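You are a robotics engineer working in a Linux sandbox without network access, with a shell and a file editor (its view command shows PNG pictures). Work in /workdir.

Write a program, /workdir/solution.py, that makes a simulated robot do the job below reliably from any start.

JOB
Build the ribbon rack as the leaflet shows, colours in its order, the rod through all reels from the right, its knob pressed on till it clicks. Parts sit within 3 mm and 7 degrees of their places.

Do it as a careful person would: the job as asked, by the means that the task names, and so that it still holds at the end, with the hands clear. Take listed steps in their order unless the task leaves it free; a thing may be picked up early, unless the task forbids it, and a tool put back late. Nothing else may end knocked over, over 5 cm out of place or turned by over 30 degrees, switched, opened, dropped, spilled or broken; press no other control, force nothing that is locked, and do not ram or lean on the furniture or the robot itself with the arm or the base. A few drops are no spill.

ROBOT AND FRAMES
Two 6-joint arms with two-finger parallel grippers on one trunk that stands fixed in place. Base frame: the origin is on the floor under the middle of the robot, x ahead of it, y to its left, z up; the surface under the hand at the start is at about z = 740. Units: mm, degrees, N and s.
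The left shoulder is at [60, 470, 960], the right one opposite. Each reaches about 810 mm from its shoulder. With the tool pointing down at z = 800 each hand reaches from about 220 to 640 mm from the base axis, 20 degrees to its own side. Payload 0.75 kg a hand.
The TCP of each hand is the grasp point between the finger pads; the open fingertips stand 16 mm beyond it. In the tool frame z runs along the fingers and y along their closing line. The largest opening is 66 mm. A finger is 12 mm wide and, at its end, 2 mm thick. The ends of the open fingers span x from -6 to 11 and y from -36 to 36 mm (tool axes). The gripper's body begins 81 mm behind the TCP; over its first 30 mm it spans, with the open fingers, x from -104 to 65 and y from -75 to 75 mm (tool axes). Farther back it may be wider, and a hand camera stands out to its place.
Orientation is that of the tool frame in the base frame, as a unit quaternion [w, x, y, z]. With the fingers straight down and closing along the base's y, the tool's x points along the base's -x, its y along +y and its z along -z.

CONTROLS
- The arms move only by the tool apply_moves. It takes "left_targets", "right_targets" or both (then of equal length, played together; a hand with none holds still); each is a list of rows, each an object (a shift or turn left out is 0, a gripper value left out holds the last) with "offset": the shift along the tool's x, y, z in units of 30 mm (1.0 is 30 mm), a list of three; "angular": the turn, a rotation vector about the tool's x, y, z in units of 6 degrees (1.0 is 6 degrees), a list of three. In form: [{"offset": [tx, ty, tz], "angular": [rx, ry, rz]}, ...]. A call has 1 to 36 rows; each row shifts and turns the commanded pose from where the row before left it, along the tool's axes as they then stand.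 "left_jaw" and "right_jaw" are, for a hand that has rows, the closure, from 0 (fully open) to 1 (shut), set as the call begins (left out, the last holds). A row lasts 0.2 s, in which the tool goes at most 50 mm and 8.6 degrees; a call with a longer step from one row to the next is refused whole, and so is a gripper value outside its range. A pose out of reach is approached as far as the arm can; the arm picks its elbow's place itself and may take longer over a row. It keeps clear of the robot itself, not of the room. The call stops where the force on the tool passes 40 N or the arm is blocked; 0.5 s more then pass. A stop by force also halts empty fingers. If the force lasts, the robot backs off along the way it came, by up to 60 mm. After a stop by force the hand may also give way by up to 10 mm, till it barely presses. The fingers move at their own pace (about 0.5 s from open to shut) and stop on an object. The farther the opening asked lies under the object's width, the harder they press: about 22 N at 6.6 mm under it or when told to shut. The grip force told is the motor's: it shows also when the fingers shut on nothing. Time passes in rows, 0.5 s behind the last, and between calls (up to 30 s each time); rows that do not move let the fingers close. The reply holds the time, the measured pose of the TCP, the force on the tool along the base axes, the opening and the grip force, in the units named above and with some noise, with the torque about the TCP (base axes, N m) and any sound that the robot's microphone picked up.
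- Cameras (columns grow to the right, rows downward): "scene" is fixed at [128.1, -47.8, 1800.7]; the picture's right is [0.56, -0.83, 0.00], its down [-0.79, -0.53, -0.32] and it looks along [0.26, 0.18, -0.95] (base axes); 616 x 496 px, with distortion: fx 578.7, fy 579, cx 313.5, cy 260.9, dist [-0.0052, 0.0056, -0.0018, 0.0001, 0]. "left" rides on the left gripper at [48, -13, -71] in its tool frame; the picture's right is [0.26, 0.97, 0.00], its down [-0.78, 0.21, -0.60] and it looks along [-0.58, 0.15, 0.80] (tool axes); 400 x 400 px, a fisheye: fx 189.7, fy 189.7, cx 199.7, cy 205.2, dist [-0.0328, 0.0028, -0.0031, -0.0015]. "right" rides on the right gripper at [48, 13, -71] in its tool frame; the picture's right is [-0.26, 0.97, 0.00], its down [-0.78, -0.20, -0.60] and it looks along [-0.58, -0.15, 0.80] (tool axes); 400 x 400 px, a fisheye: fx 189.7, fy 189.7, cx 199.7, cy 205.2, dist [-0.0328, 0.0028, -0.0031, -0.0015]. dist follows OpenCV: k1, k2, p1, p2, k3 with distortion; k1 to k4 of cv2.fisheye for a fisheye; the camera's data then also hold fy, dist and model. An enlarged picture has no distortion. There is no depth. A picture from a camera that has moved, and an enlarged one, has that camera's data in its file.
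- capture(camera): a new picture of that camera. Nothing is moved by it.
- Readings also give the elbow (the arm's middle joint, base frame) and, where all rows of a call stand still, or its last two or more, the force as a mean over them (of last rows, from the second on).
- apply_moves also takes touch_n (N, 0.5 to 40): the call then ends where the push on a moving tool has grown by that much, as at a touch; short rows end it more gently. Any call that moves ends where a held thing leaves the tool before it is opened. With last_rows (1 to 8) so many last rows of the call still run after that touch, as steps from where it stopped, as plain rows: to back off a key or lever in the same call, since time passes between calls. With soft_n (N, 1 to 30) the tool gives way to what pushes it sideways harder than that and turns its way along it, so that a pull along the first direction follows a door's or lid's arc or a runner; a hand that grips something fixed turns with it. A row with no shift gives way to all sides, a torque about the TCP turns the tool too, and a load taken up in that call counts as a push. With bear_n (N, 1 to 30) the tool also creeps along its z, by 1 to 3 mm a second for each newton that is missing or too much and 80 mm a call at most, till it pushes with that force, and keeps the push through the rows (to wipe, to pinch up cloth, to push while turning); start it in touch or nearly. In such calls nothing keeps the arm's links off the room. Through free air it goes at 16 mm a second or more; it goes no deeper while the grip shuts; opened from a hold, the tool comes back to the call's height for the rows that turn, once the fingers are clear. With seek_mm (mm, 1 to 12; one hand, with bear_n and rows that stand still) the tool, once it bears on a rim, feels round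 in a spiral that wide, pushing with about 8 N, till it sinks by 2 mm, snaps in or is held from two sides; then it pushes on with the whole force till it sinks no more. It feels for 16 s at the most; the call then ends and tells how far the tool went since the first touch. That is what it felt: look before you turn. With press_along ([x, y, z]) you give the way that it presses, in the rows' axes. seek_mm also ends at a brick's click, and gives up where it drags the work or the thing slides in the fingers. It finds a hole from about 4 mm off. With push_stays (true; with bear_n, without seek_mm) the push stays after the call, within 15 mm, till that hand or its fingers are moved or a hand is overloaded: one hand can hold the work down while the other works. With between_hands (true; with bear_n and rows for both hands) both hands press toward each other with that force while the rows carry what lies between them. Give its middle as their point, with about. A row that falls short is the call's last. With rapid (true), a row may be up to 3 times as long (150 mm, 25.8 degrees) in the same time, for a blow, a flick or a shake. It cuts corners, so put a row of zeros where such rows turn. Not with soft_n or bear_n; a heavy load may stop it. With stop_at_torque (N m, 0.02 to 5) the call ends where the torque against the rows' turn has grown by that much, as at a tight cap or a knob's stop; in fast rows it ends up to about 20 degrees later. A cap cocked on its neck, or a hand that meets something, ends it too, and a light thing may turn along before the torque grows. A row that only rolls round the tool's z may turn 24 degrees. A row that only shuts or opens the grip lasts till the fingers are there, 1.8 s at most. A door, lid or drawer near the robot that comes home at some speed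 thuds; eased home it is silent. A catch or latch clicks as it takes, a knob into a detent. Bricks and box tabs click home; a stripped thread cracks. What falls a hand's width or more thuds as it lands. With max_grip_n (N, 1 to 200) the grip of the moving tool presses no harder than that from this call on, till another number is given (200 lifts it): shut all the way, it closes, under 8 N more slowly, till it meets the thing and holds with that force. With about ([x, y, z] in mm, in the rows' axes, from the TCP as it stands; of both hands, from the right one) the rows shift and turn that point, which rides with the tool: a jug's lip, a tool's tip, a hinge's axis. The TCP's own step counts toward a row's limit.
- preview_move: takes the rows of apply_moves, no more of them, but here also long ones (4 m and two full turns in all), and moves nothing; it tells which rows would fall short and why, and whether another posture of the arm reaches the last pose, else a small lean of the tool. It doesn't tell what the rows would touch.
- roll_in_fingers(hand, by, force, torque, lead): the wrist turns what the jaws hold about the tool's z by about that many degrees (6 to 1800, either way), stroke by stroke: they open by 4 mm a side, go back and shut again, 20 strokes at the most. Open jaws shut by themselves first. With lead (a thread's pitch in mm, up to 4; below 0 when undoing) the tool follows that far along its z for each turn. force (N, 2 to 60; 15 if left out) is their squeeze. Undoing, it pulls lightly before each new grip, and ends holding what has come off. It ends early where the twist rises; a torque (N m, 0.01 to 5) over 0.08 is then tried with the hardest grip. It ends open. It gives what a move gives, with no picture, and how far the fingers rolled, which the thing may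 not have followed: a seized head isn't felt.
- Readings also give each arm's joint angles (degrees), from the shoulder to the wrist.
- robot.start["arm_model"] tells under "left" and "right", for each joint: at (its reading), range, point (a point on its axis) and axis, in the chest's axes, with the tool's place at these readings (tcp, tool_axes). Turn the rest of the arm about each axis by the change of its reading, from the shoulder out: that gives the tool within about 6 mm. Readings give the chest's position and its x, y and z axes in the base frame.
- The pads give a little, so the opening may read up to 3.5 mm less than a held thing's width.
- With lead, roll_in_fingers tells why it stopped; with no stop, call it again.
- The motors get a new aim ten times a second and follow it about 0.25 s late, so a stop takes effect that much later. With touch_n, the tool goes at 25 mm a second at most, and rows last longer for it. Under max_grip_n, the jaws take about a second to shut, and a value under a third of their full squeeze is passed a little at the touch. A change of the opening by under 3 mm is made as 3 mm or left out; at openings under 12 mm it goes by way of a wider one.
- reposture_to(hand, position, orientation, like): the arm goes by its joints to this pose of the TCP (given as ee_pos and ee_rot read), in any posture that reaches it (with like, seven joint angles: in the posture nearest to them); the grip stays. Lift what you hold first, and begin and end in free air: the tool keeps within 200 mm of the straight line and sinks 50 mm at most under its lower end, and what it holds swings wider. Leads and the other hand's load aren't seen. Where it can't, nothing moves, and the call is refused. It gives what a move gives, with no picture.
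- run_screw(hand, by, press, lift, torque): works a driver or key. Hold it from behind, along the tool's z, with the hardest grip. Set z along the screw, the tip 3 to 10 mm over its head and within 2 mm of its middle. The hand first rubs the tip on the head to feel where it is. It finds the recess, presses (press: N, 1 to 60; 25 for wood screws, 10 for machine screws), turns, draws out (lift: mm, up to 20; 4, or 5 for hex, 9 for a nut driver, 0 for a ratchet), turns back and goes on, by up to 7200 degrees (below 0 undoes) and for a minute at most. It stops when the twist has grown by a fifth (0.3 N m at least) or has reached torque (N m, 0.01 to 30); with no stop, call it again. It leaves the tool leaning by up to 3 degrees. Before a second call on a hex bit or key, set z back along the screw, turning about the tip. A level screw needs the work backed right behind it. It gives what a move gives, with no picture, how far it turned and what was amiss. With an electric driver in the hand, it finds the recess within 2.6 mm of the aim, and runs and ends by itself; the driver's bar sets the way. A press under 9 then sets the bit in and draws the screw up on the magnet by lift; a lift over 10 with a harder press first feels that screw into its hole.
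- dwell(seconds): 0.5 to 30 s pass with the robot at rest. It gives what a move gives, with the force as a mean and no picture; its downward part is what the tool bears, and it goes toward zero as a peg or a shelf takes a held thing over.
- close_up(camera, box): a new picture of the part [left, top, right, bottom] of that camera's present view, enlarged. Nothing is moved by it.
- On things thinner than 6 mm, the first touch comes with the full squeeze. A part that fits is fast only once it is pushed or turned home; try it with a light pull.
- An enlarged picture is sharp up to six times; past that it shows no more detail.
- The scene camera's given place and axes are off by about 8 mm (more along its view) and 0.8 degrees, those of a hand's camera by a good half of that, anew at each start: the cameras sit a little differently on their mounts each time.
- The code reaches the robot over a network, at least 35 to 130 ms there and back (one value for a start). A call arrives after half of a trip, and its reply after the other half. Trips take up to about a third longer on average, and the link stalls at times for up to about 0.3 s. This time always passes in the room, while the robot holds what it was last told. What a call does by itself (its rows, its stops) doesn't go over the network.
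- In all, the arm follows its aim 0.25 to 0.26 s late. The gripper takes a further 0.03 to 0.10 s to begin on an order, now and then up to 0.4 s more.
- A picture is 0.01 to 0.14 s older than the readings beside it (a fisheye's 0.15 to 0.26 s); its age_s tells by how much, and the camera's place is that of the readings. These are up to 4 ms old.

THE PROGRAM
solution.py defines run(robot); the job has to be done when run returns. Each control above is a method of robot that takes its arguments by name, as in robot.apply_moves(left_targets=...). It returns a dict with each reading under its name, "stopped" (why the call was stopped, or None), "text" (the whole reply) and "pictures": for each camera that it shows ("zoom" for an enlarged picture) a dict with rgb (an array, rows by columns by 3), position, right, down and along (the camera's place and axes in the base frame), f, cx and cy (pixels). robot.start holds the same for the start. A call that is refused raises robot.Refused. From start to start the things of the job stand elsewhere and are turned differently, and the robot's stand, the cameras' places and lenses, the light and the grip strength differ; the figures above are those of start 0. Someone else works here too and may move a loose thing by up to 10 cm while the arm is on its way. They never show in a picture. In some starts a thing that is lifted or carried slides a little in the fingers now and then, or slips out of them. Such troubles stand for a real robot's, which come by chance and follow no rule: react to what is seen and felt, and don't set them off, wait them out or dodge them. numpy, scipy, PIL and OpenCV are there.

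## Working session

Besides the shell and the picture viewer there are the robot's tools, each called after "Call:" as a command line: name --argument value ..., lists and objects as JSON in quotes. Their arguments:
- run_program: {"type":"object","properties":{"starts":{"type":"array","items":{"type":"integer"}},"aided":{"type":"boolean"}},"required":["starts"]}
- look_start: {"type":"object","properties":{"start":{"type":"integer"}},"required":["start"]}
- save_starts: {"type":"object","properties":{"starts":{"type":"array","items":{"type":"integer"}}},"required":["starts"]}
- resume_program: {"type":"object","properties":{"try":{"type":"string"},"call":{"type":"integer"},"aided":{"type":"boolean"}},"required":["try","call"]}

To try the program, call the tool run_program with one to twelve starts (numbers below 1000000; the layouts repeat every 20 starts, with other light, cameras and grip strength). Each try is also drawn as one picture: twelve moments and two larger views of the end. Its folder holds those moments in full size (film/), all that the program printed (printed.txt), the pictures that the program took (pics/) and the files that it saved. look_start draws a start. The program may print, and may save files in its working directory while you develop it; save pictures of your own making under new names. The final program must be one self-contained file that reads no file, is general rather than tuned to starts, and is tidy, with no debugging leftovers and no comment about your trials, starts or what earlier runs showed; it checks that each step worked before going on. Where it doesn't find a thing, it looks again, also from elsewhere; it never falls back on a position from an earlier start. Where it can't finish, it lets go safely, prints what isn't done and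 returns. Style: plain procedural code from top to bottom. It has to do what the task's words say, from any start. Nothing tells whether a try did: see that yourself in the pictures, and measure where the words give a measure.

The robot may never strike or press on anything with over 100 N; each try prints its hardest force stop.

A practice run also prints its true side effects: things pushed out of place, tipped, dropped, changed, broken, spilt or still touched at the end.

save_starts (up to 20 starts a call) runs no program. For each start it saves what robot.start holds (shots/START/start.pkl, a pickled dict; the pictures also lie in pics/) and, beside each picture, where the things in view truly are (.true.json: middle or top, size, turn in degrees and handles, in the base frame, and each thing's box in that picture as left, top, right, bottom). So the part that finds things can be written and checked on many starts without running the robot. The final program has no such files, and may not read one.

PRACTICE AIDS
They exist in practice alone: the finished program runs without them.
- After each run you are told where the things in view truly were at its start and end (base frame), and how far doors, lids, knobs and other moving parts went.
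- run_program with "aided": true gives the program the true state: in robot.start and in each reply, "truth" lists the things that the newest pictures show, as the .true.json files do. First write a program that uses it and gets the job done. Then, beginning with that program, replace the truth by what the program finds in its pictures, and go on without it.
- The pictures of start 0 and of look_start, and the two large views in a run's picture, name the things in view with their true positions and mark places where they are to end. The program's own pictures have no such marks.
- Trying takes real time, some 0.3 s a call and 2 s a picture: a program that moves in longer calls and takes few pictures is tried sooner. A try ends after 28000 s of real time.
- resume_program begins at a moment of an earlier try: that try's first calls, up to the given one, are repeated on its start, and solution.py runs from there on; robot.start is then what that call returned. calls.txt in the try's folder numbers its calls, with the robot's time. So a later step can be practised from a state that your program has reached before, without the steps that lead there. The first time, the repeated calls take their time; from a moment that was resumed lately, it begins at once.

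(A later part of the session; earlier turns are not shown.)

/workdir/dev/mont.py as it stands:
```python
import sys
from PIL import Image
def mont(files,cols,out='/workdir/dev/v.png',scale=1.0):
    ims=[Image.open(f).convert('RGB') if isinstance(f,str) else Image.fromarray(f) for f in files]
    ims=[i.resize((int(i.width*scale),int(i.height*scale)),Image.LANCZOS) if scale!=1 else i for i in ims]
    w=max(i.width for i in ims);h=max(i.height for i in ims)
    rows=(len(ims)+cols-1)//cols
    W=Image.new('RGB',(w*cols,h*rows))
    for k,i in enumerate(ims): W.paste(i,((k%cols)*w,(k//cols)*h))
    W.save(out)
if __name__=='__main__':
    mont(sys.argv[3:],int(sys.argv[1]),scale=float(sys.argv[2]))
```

View /workdir/shots/11/pics/000_scene.png

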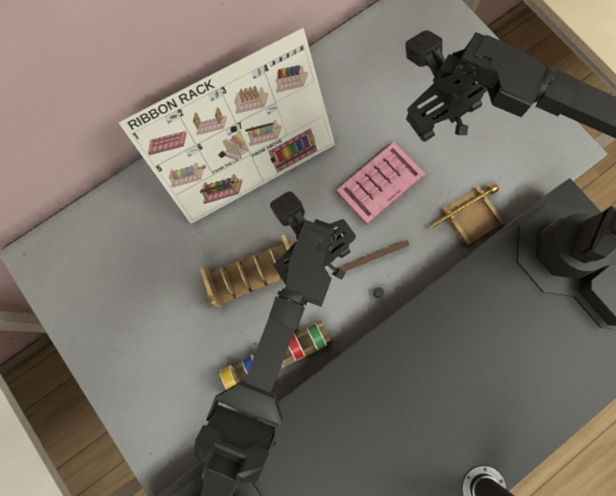

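```bash
cd /workdir/runs/023_start16; n=$(grep -n "STEP threading" log.txt | head -1 | cut -d: -f1); sed -n "$n,+95p" log.txt | cut -c1-230
```

```text
[285] STEP threading the rod
[286]   travel left at [ 216.7  529.8 1060.2] miss [-1.59  0.22 -0.23] [ 0.33 -0.3   0.31] room 76 w 66.0 6.4s
[287] GRASP right rod ease 23.0 z [ 0.12  0.41 -0.91] y [-0.96  0.3   0.  ]
[288]   travel right at [ 291.8 -325.2  815.5] miss [2.66 1.28 0.71] [-0.15 -0.03  0.01] room 31 w 41.9 4.2s
[289]   match right rest n 173 m 0.53 odd 31.3 chg [-1.3  -2.24 -5.11 -0.8  -0.52 -0.47] sd [0.47 0.19 0.39 0.19 0.17 0.15] 0.4s
[289]   match right rod n 195 m 0.51 odd 0.6 chg [-0.08 -0.1  -0.35 -0.01  0.08 -0.06] sd [0.33 0.11 0.41 0.21 0.17 0.08] 0.0s
[290]   move right at [ 292.1 -323.8  769.2] miss [2.35 0.61 1.52] [ 0.11 -0.4  -0.22] F [-1.4, -0.6, 1.1] w 41.9
[291]   match right rest n 101 m 0.48 odd 16.4 chg [-2.05  0.25  2.61 -0.09  0.17 -0.14] sd [0.6  0.22 0.28 0.15 0.12 0.16] 0.4s
[291]   match right rod n 186 m 0.53 odd 9.9 chg [-0.18  0.14  0.46  0.02 -0.29  0.47] sd [0.29 0.1  0.21 0.19 0.17 0.08] 0.1s
[293]   settle right True 2 from [-4.43 -2.5  -2.33] [ 0.25 -0.25 -0.16] to [-1.41  0.19 -0.86] [-0.52  0.28  0.43]
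[294]   jaw right 0 22.6 31.9
[295]   move right at [ 291.2 -323.1  799.1] miss [ 2.52 -0.21  0.49] [ 0.01 -0.48 -0.14] F [0.5, 0.2, -3.1] w 22.6
[296]   travel right at [ 333.2 -303.7  813.3] miss [ 1.67  0.19 -0.74] [ 0.26  0.04 -0.  ] room 52 w 22.6 1.7s
[297]   travel left at [305.3  11.6 933.6] miss [ 0.09 -1.   -1.12] [0.25 0.11 0.11] room 15 w 66.0 6.4s
[298]   match left base n 138 m 0.69 odd 3.5 chg [-2.81 -1.63 -0.88 -0.3   0.29  0.21] sd [0.28 0.22 0.49 0.26 0.21 0.15] 0.4s
[298]   match left rod n 156 m 0.75 odd 4.3 chg [ 2.83  0.28  1.42  0.06 -1.08 -0.11] sd [1.24 0.54 0.73 0.77 0.29 0.23] 0.1s
[298]   match left end 1 n 225 m 0.67 odd 0.7 chg [ 0.17 -0.01  0.14 -0.14 -0.52 -0.07] sd [0.37 0.22 0.31 0.15 0.31 0.19] 0.1s
[298]   WORK rod [218.21  -0.94  11.66   0.02  -1.12  -0.06]
[299]   match right end 1 n 44 m 0.59 odd 2.3 chg [ 0.25 -1.1  -1.17 -0.4  -0.18  0.19] sd [1.06 0.27 0.23 0.26 0.39 0.28] 0.7s
[299]   match right rod n 57 m 0.55 odd 3.3 chg [-0.89 -0.38 -0.37  0.   -0.15 -0.17] sd [0.54 0.13 0.25 0.67 0.3  0.16] 0.1s
[300]   move right at [ 336.8 -278.3  802.5] miss [ 0.36  0.05 -0.04] [ 0.22  0.05 -0.13] F [-1.7, -0.9, -0.3] w 22.6
[301]   match left base n 128 m 0.72 odd 0.7 chg [-0.04  0.13 -0.1  -0.06  0.11 -0.03] sd [0.22 0.19 0.36 0.2  0.16 0.14] 0.4s
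[301]   match left rod n 147 m 0.71 odd 3.5 chg [ 0.61  0.29 -1.22 -0.01 -0.86 -0.68] sd [0.98 0.38 0.55 0.85 0.64 0.44] 0.1s
[301]   match left end 1 n 224 m 0.67 odd 0.3 chg [ 0.16  0.01  0.07 -0.01 -0.15 -0.07] sd [0.38 0.21 0.27 0.14 0.31 0.19] 0.1s
[301]   WORK rod [192.16   0.03  -0.85   0.08  -1.15  -0.46]
[302]   match right end 1 n 54 m 0.50 odd 1.1 chg [ 0.17  0.39 -0.2  -0.21  0.01 -0.09] sd [0.87 0.24 0.18 0.24 0.38 0.26] 0.6s
[302]   match right rod n 66 m 0.56 odd 1.5 chg [-0.5   0.03  0.16 -0.01  0.33  0.39] sd [0.56 0.13 0.24 0.79 0.39 0.2 ] 0.1s
[305]   settle right True 3 from [-0.65  0.42  2.49] [-0.22  0.66  0.06] to [ 1.26  0.55 -0.53] [-0.31 -0.22 -0.26]
[306]   move right at [ 341.2 -268.6  801.8] miss [-2.51  9.96  1.83] [ 0.79  0.33 -0.32] F [-2.7, -7.9, 0.7] w 22.6
[307]   match left base n 136 m 0.71 odd 0.4 chg [-0.31 -0.27 -0.02 -0.08  0.07  0.04] sd [0.2  0.17 0.33 0.19 0.15 0.13] 0.5s
[307]   match left rod n 139 m 0.68 odd 3.3 chg [ 0.67  0.38 -0.27 -0.01  0.48 -0.81] sd [0.97 0.39 0.53 0.94 0.65 0.47] 0.1s
[307]   match left end 1 n 225 m 0.66 odd 15.9 chg [ 0.28  0.07  0.28 -0.05 -7.77  0.07] sd [0.38 0.23 0.29 0.14 0.29 0.17] 0.1s
[307]   WORK rod [182.09   3.47  -1.09   0.42  -0.33  -0.54]
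[308]   match right end 1 n 39 m 0.58 odd 2.6 chg [-0.1   0.37  0.82 -0.25  0.19 -0.1 ] sd [0.9  0.23 0.23 0.21 0.37 0.26] 0.3s
[308]   match right rod n 65 m 0.55 odd 8.8 chg [-0.34 -0.15  0.01 -0.01  0.74  1.02] sd [0.55 0.13 0.25 0.9  0.42 0.22] 0.1s
[309]   move right at [ 337.1 -278.1  802.8] miss [ 0.17  0.06 -0.1 ] [ 0.26 -0.06 -0.24] F [1.9, 0.5, -1.9] w 22.6
[310]   match left base n 122 m 0.70 odd 0.1 chg [ 0.14 -0.07 -0.06 -0.06  0.01 -0.07] sd [0.2  0.17 0.31 0.18 0.15 0.13] 0.3s
[310]   match left rod n 150 m 0.67 odd 2.6 chg [ 0.92  0.16  0.15  0.01 -0.43 -0.65] sd [0.96 0.38 0.54 1.03 0.68 0.47] 0.1s
[310]   match left end 1 n 225 m 0.66 odd 13.9 chg [ 0.17 -0.1   0.01  0.08  7.31 -0.09] sd [0.4  0.22 0.26 0.13 0.32 0.18] 0.1s
[310]   WORK rod [192.27   0.48   0.21  -0.01  -0.69  -0.29]
[311]   match right end 1 n 55 m 0.51 odd 6.4 chg [ 0.49  0.54 -1.4  -0.14 -0.15 -0.07] sd [0.91 0.24 0.17 0.21 0.39 0.27] 0.5s
[311]   match right rod n 66 m 0.60 odd 4.1 chg [-0.35 -0.21  0.03  0.    0.33  0.55] sd [0.55 0.13 0.24 0.99 0.41 0.21] 0.2s
[312]   settle right True 1 from [-0.96  1.07  0.28] [-0.11  0.31 -0.24] to [-2.29 -0.51 -0.4 ] [0.23 0.13 0.13]
[313]   move right at [ 339.6 -267.5  802.2] miss [-1.    9.28  1.32] [ 0.57 -0.12  0.16] F [-3.1, -7.6, 1.2] w 22.6
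[314]   match left base n 138 m 0.70 odd 0.9 chg [-0.48  0.12 -0.14 -0.05  0.08  0.09] sd [0.18 0.16 0.29 0.17 0.14 0.12] 0.4s
[314]   match left rod n 139 m 0.69 odd 3.2 chg [ 0.5   0.46 -0.18  0.    0.52 -0.77] sd [0.95 0.39 0.52 1.11 0.63 0.48] 0.1s
[314]   match left end 1 n 224 m 0.67 odd 14.2 chg [ 0.17  0.01  0.14 -0.   -7.6   0.02] sd [0.4  0.23 0.27 0.13 0.3  0.17] 0.1s
[314]   WORK rod [181.62   1.63  -0.42  -0.04  -0.09  -1.01]
[315]   match right end 1 n 39 m 0.58 odd 3.0 chg [-0.17  0.11  0.94 -0.23  0.22 -0.06] sd [0.92 0.23 0.22 0.21 0.37 0.26] 0.3s
[315]   match right rod n 65 m 0.55 odd 9.4 chg [-0.55 -0.2  -0.23 -0.01  0.96  1.12] sd [0.52 0.13 0.25 1.08 0.37 0.19] 0.1s
[316]   move right at [ 336.2 -278.6  800.7] miss [1.42 1.   2.01] [-0.22 -0.42  0.21] F [2.3, 1.8, -3.6] w 22.6
[317]   match left base n 125 m 0.70 odd 0.2 chg [ 0.14  0.   -0.08 -0.04  0.02 -0.06] sd [0.18 0.16 0.28 0.17 0.14 0.13] 0.8s
[317]   match left rod n 157 m 0.65 odd 2.4 chg [ 0.74  0.18 -0.14  0.01 -0.41 -0.69] sd [0.97 0.38 0.52 1.18 0.64 0.47] 0.2s
[317]   match left end 1 n 225 m 0.67 odd 14.0 chg [ 0.08 -0.16 -0.1   0.09  7.3  -0.08] sd [0.42 0.23 0.26 0.13 0.32 0.19] 0.2s
[317]   WORK rod [193.18  -0.64  -2.03  -0.41  -0.23  -0.77]
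[318]   match right end 1 n 49 m 0.54 odd 2.2 chg [ 0.25  0.25 -0.85 -0.08 -0.08 -0.04] sd [0.93 0.24 0.17 0.21 0.39 0.27] 0.4s
[318]   match right rod n 60 m 0.60 odd 4.1 chg [-0.34 -0.2   0.16 -0.    0.62  0.73] sd [0.51 0.13 0.25 1.16 0.42 0.22] 0.1s
[321]   settle right True 3 from [-1.9   1.19  0.25] [ 0.35 -0.38  0.12] to [-2.46  0.85  0.94] [ 0.34  0.01 -0.01]
[322]   move right at [ 339.6 -267.6  800.1] miss [-0.78 10.1   3.6 ] [ 0.69  0.01 -0.84] F [-2.4, -8.1, 1.1] w 22.6
[323]   match left base n 127 m 0.72 odd 0.1 chg [ 0.03 -0.1   0.03 -0.05  0.02  0.01] sd [0.19 0.16 0.29 0.17 0.13 0.12] 0.4s
[323]   match left rod n 135 m 0.69 odd 2.9 chg [ 0.87 -0.04 -0.2   0.    0.12 -0.75] sd [0.98 0.38 0.54 1.26 0.7  0.48] 0.1s
[323]   match left end 1 n 223 m 0.66 odd 14.4 chg [ 0.12  0.1   0.23  0.02 -7.53  0.1 ] sd [0.42 0.24 0.28 0.14 0.3  0.17] 0.1s
[323]   WORK rod [182.31   1.28  -2.87   0.1   -0.59   0.06]
[324]   match right end 1 n 43 m 0.54 odd 2.6 chg [-0.19  0.36  0.83 -0.21  0.17 -0.1 ] sd [0.95 0.23 0.2  0.2  0.38 0.26] 0.8s
[324]   match right rod n 60 m 0.59 odd 8.1 chg [-0.37 -0.24 -0.02 -0.01  0.78  0.96] sd [0.52 0.13 0.26 1.24 0.46 0.23] 0.1s
[325]   move right at [ 336.5 -277.9  801.7] miss [1.1  0.82 1.03] [ 0.15 -0.37 -0.02] F [2.3, 1.3, -3.0] w 22.6
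[326]   match left base n 126 m 0.70 odd 0.2 chg [ 0.1  -0.01  0.04 -0.07  0.   -0.08] sd [0.18 0.16 0.28 0.17 0.14 0.12] 0.4s
[326]   match left rod n 153 m 0.65 odd 2.7 chg [ 0.88  0.05  0.05  0.02 -0.25 -0.73] sd [0.98 0.39 0.53 1.33 0.67 0.49] 0.1s
[326]   match left end 1 n 225 m 0.67 odd 13.9 chg [ 0.04 -0.16 -0.04  0.1   7.33 -0.05] sd [0.44 0.24 0.27 0.13 0.33 0.19] 0.1s
[326]   WORK rod [193.11  -0.45  -0.98  -0.32  -0.44  -0.57]
[327]   match right end 1 n 48 m 0.56 odd 5.2 chg [ 0.42  0.3  -1.24 -0.17 -0.12 -0.04] sd [0.95 0.25 0.18 0.21 0.39 0.27] 0.6s
[327]   match right rod n 56 m 0.58 odd 5.4 chg [-0.39 -0.14  0.15 -0.01  0.78  0.9 ] sd [0.52 0.13 0.27 1.31 0.47 0.23] 0.1s
[329]   settle right True 2 from [-1.78  2.09 -0.68] [ 0.22 -0.41 -0.24] to [-1.62  0.24 -0.11] [ 0.26 -0.39 -0.2 ]
[330]   move right at [ 340.  -267.2  801.7] miss [-1.11 10.11  1.99] [ 0.63 -0.11 -0.39] F [-3.0, -8.7, 1.9] w 22.6
[331]   match left base n 142 m 0.70 odd 0.2 chg [-0.3   0.01 -0.02 -0.06  0.03  0.04] sd [0.17 0.16 0.28 0.17 0.13 0.12] 0.4s
[331]   match left rod n 133 m 0.68 odd 2.8 chg [ 0.68  0.21 -0.13  0.01  0.18 -0.78] sd [0.98 0.39 0.54 1.39 0.68 0.5 ] 0.1s
[331]   match left end 1 n 223 m 0.67 odd 14.1 chg [ 0.04  0.05  0.18  0.02 -7.53  0.08] sd [0.42 0.25 0.28 0.14 0.3  0.17] 0.2s
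[331]   WORK rod [182.43   1.7   -1.16  -0.01  -0.49  -0.44]
[332]   match right end 1 n 39 m 0.57 odd 4.1 chg [-0.21  0.14  1.28 -0.09  0.23 -0.06] sd [0.97 0.23 0.23 0.2  0.38 0.27] 0.3s
[332]   match right rod n 59 m 0.56 odd 7.0 chg [-0.54 -0.16 -0.2  -0.01  0.87  0.97] sd [0.5  0.13 0.27 1.37 0.41 0.21] 0.1s
[333]   move right at [ 336.4 -277.   802.1] miss [1.25 0.67 0.61] [ 0.16 -0.12  0.01] F [1.5, 1.7, -3.4] w 22.6
[334]   match left base n 130 m 0.71 odd 0.1 chg [ 0.03 -0.01 -0.02 -0.04  0.02 -0.03] sd [0.19 0.17 0.28 0.17 0.13 0.13] 0.4s
[334]   match left rod n 148 m 0.65 odd 2.4 chg [ 0.63  0.4   0.08  0.02 -0.44 -0.65] sd [0.98 0.39 0.54 1.46 0.66 0.48] 0.1s
[334]   match left end 1 n 225 m 0.67 odd 14.2 chg [ 0.03 -0.23 -0.11  0.09  7.32 -0.08] sd [0.45 0.24 0.27 0.13 0.33 0.19] 0.1s
[334]   WORK rod [192.81  -0.43  -0.5   -0.08  -0.62  -0.56]
[335]   match right end 1 n 45 m 0.62 odd 4.4 chg [ 0.41  0.46 -1.13 -0.12 -0.14 -0.06] sd [0.97 0.25 0.18 0.21 0.39 0.28] 0.4s
[335]   match right rod n 52 m 0.62 odd 4.3 chg [-0.53 -0.16 -0.13 -0.    0.39  0.58] sd [0.51 0.13 0.28 1.44 0.53 0.25] 0.0s
[335]   settle right True 0 from [-1.36  0.98  0.69] [0.03 0.24 0.05] to [-1.36  0.98  0.69] [0.03 0.24 0.05]
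[336]   move right at [ 339.  -267.   801.1] miss [-0.03 10.38  2.6 ] [ 0.75 -0.04 -0.47] F [-3.2, -7.4, 0.7] w 22.6
[337]   match left base n 140 m 0.69 odd 0.5 chg [-0.33  0.08 -0.1  -0.06  0.06  0.03] sd [0.17 0.16 0.27 0.16 0.13 0.12] 0.5s
[337]   match left rod n 132 m 0.69 odd 3.2 chg [ 0.38  0.24 -0.46  0.01  0.34 -0.84] sd [0.97 0.38 0.54 1.52 0.72 0.51] 0.1s
[337]   match left end 1 n 223 m 0.68 odd 13.6 chg [-0.02  0.04  0.12  0.02 -7.43  0.07] sd [0.43 0.25 0.28 0.14 0.31 0.17] 0.1s
[337]   WORK rod [182.55   0.65  -2.     0.07  -0.45  -0.4 ]
[338]   match right end 1 n 38 m 0.60 odd 2.7 chg [-0.08  0.19  0.89 -0.08  0.16 -0.05] sd [0.97 0.24 0.22 0.2  0.38 0.27] 0.4s
[338]   match right rod n 50 m 0.61 odd 8.1 chg [-0.49 -0.12 -0.08 -0.01  0.82  1.01] sd [0.5  0.13 0.29 1.5  0.57 0.27] 0.1s
[338] PRINT Trouble while threading the rod: the rod does not find the first hole
```

```bash
cd /workdir/runs/023_start17; n=$(grep -n "does not show the knob" log.txt | head -1 | cut -d: -f1); sed -n "$((n-40)),+60p" log.txt | cut -c1-230
```

```text
[363]   WORK knob [-19.53  -0.06  -0.37 179.96  -0.16   0.23]
[363]   settle left True 0 from [0.53 0.08 0.35] [0.05 0.15 0.1 ] to [0.53 0.08 0.35] [0.05 0.15 0.1 ]
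[364]   move left at [455.9 152.7 797.4] miss [-1.56 -6.38  0.1 ] [ 0.06  0.   -0.44] F [-6.0, 5.2, 3.8] w 22.6
[365]   match left base n 158 m 0.68 odd 1.0 chg [ 0.35 -0.3  -0.42 -0.02  0.06 -0.13] sd [0.23 0.09 0.17 0.11 0.1  0.08] 0.3s
[365]   match left knob n 90 m 0.63 odd 0.0 chg [-0.05  0.01  0.02  0.   -0.03 -0.03] sd [0.15 0.13 0.4  1.   0.48 0.39] 0.0s
[365]   match left end 0 n 226 m 0.62 odd 4.8 chg [-0.37  0.34  0.25 -0.18  2.44  0.04] sd [0.23 0.12 0.12 0.14 0.21 0.12] 0.1s
[365]   WORK knob [ -8.74   1.92  -0.02 179.97   0.75   0.15]
[366]   press 2 True knob [-7.63 -0.06  0.24] rod [ 2.05  1.81 -0.18] [2.68, 0.57, -0.21] [2.1, -0.72, 1.09]
[367]   press 4 True knob [-4.61 -2.27  0.39] rod [ 0.81  0.44 -0.11] [1.79, 1.66, 0.21] [0.28, -2.46, 1.26]
[368]   press 6 True knob [-2.44 -2.7   0.5 ] rod [-0.41  0.39  0.3 ] [0.05, 3.97, -0.02] [2.78, -2.78, -1.37]
[369]   press 8 True knob [-2.2  -1.76  0.88] rod [-0.32  0.41  0.29] [-1.22, 7.44, -0.64] [1.74, -4.75, -1.73]
[370]   press 10 True knob [-1.79 -0.52  1.03] rod [-0.12  0.46  0.29] [-1.91, 9.13, 0.24] [0.58, -6.92, -1.75]
[371]   press 12 True knob [-1.45  0.37  1.73] rod [0.05 0.81 0.3 ] [-2.49, 11.58, -0.21] [0.84, -8.72, -1.39]
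[372]   press 14 True knob [-0.88  0.5   2.1 ] rod [0.76 1.39 0.61] [-2.67, 13.14, 0.4] [1.66, -9.01, -1.81]
[373]   press 16 True knob [-0.37  0.64  1.66] rod [1.26 1.62 0.48] [-2.03, 15.72, 0.89] [0.76, -12.87, -1.72]
[374] TEXT ['heard: snap']
[374]   press 18 True knob [1.41 1.12 1.77] rod [1.89 1.59 0.47] [-0.74, 16.22, 0.18] [-1.74, -15.67, -1.54]
[376]   jaw left 44 43.7 0.0
[377]   move left at [456.1 164.3 816.9] miss [ 0.72 -0.2   2.81] [-0.09 -0.34 -0.13] F [2.8, -1.7, -1.6] w 43.7
[377] STEP centring the rod
[378]   travel left at [407.5  83.  958.1] miss [ 0.03  0.31 -0.77] [ 0.12 -0.18 -0.38] room 106 w 65.8 12.6s
[379]   match left base n 284 m 0.65 odd 1.9 chg [-0.9  -0.57 -1.37 -0.04  0.23  0.2 ] sd [0.13 0.16 0.42 0.3  0.23 0.09] 0.4s
[379]   match left knob n 54 m 0.51 odd 0.9 chg [-0.97  0.52  0.27  0.05 -0.58  0.24] sd [0.35 0.61 1.19 1.09 1.03 0.96] 0.0s
[379]   match left end 0 n 232 m 0.62 odd 2.7 chg [-0.27  0.13  0.34 -0.07  2.64 -0.02] sd [0.24 0.33 0.51 0.22 0.21 0.14] 0.1s
[379]   match left end 1 n 230 m 0.65 odd 1.2 chg [ 0.27 -0.15  0.5   0.02 -0.1   0.01] sd [0.45 0.25 0.44 0.18 0.38 0.2 ] 0.1s
[379]   match left reel 0 n 274 m 0.62 odd 3.1 chg [ 1.34  0.66  0.29 -0.   -1.72 -0.89] sd [0.15 0.4  0.65 0.2  0.39 0.34] 0.1s
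[379]   match left reel 1 n 167 m 0.71 odd 4.0 chg [-2.09  1.24  0.02 -0.01 -0.23  0.24] sd [0.29 0.31 0.6  0.2  0.6  0.43] 0.1s
[379]   match left reel 2 n 134 m 0.70 odd 2.3 chg [-1.94  0.78 -0.24 -0.02 -0.11 -0.65] sd [0.35 0.34 0.63 0.2  0.64 0.5 ] 0.1s
[379]   match left reel 3 n 151 m 0.75 odd 2.2 chg [-0.33  1.04  0.21 -0.01 -0.31 -0.06] sd [0.41 0.31 0.6  0.2  0.61 0.46] 0.0s
[379]   match left reel 4 n 142 m 0.73 odd 1.6 chg [ 0.46  0.74  0.45  0.01 -0.16 -0.51] sd [0.45 0.3  0.58 0.2  0.59 0.46] 0.1s
[384]   settle right False 5 from [-4.74  0.    0.  ] [0. 0. 0.] to [-0.55 -0.01 -0.56] [-0.14 -0.32  0.04]
[385]   match left base n 268 m 0.65 odd 0.2 chg [ 0.02 -0.62 -0.07  0.02  0.03  0.1 ] sd [0.12 0.13 0.3  0.2  0.18 0.09] 0.4s
[385]   match left knob n 90 m 0.25 odd 5.4 chg [-1.11 -0.66 -1.91 -0.   -1.45  0.49] sd [0.41 0.64 1.24 1.09 0.93 0.86] 0.0s
[385]   match left end 0 n 234 m 0.61 odd 3.2 chg [-0.23  0.21  0.26 -0.01 -2.67  0.11] sd [0.28 0.3  0.42 0.19 0.24 0.14] 0.1s
[385]   match left end 1 n 233 m 0.63 odd 6.3 chg [ 0.26  0.06  0.39  0.03 -4.74  0.09] sd [0.44 0.25 0.39 0.17 0.35 0.18] 0.1s
[385]   match left reel 0 n 260 m 0.55 odd 4.8 chg [-3.48  0.82 -0.31 -0.01 -0.51  0.91] sd [0.13 0.41 0.65 0.19 0.31 0.35] 0.1s
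[385]   match left reel 1 n 132 m 0.69 odd 18.6 chg [-4.43  1.13  1.03 -0.   -4.64 -0.15] sd [0.21 0.33 0.61 0.19 0.5  0.36] 0.1s
[385]   match left reel 2 n 112 m 0.68 odd 12.0 chg [-4.38  1.05  0.12 -0.03 -3.43  0.35] sd [0.33 0.33 0.64 0.19 0.7  0.5 ] 0.1s
[385]   match left reel 3 n 111 m 0.68 odd 8.6 chg [-3.74  0.99  0.01 -0.03 -2.78 -0.12] sd [0.42 0.33 0.62 0.19 0.8  0.59] 0.1s
[385]   match left reel 4 n 66 m 0.54 odd 3.0 chg [-2.11  0.82  0.02 -0.01 -1.01  0.77] sd [0.51 0.31 0.61 0.19 1.06 0.77] 0.1s
[385] PRINT Trouble while centring the rod: the camera does not show the knob on the rack
[385] REGROUP
[388]   jaw right 42 41.6 0.0
[389]   move right at [442.1 -56.3 852.6] miss [-0.5   0.99  2.94] [ 0.18 -0.13 -0.05] F [0.1, 0.4, -1.8] w 51.7
[389] STEP centring the rod
[390]   travel left at [ 216.3  530.7 1060.5] miss [-1.26 -0.7  -0.47] [ 0.08 -0.27 -0.  ] room 76 w 65.8 4.0s
[390] GRASP right rod ease 16.5 z [ 0.04  0.42 -0.91] y [-1.    0.07 -0.01]
[391]   travel right at [441.  -54.5 850.7] miss [ 0.3   0.56 -0.57] [-0.04  0.05  0.05] room 86 w 41.6 0.9s
[392]   match right base n 118 m 0.62 odd 6.2 chg [ 2.31  1.88 -0.42 -0.09 -0.02 -0.24] sd [0.17 0.12 0.27 0.19 0.2  0.1 ] 0.3s
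[392]   match right rod n 60 m 0.53 odd 11.6 chg [ 1.36 -1.81 -4.31  0.01 -1.38 -1.2 ] sd [0.32 0.14 0.5  1.52 1.09 0.7 ] 0.1s
[393]   move right at [440.7 -57.1 802.3] miss [-0.42  1.23 -1.07] [-0.05  0.04  0.26] F [0.1, -0.3, 2.4] w 41.6
[394]   match right base n 53 m 0.61 odd 5.6 chg [-0.93  0.91  1.22  0.03  0.36  0.14] sd [0.33 0.4  0.59 0.23 0.22 0.18] 0.3s
[394]   match right rod n 58 m 0.51 odd 27.6 chg [ 0.61 -0.43  2.29 -0.02  5.39  0.3 ] sd [0.23 0.1  0.22 1.52 0.43 0.45] 0.0s
[398]   settle right True 4 from [-1.5   0.44 -0.58] [-0.24 -5.6  -0.52] to [-0.86  0.25  0.43] [-0.11 -0.32 -0.22]
[399]   jaw right 0 22.9 24.7
[400]   travel left at [419.4  79.3 923.1] miss [-0.65 -0.48  1.25] [-0.06  0.25 -0.25] room 108 w 65.8 12.5s
[401]   match left base n 279 m 0.65 odd 1.5 chg [-0.95 -0.92 -1.2  -0.04  0.15  0.  ] sd [0.14 0.15 0.41 0.3  0.23 0.09] 0.6s
[401]   match left knob n 50 m 0.48 odd 14.7 chg [ 3.45 -5.27 -5.51 -0.19 -1.53  0.58] sd [0.55 0.93 1.83 0.67 1.02 0.92] 0.1s
[401]   match left end 0 n 231 m 0.60 odd 3.3 chg [-0.04  0.14  0.41  0.03  3.36  0.07] sd [0.27 0.35 0.53 0.24 0.23 0.14] 0.1s
[401]   match left end 1 n 230 m 0.66 odd 5.6 chg [ 0.14  0.04  0.45  0.11  4.31 -0.02] sd [0.47 0.23 0.41 0.18 0.41 0.19] 0.2s
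[401]   match left reel 0 n 178 m 0.65 odd 3.3 chg [ 2.03  1.02 -0.56 -0.03 -0.29 -0.2 ] sd [0.24 0.36 0.59 0.21 0.53 0.41] 0.2s
```

```bash
cd /workdir/runs/023_start16; python3 /workdir/dev/mont.py 3 0.9 ov_0301_l.jpg ov_0302_r.jpg ov_0307_l.jpg ov_0308_r.jpg ../023_start17/ov_0379_l.jpg ../023_start17/ov_0385_l.jpg
```

```text
(no output)
```

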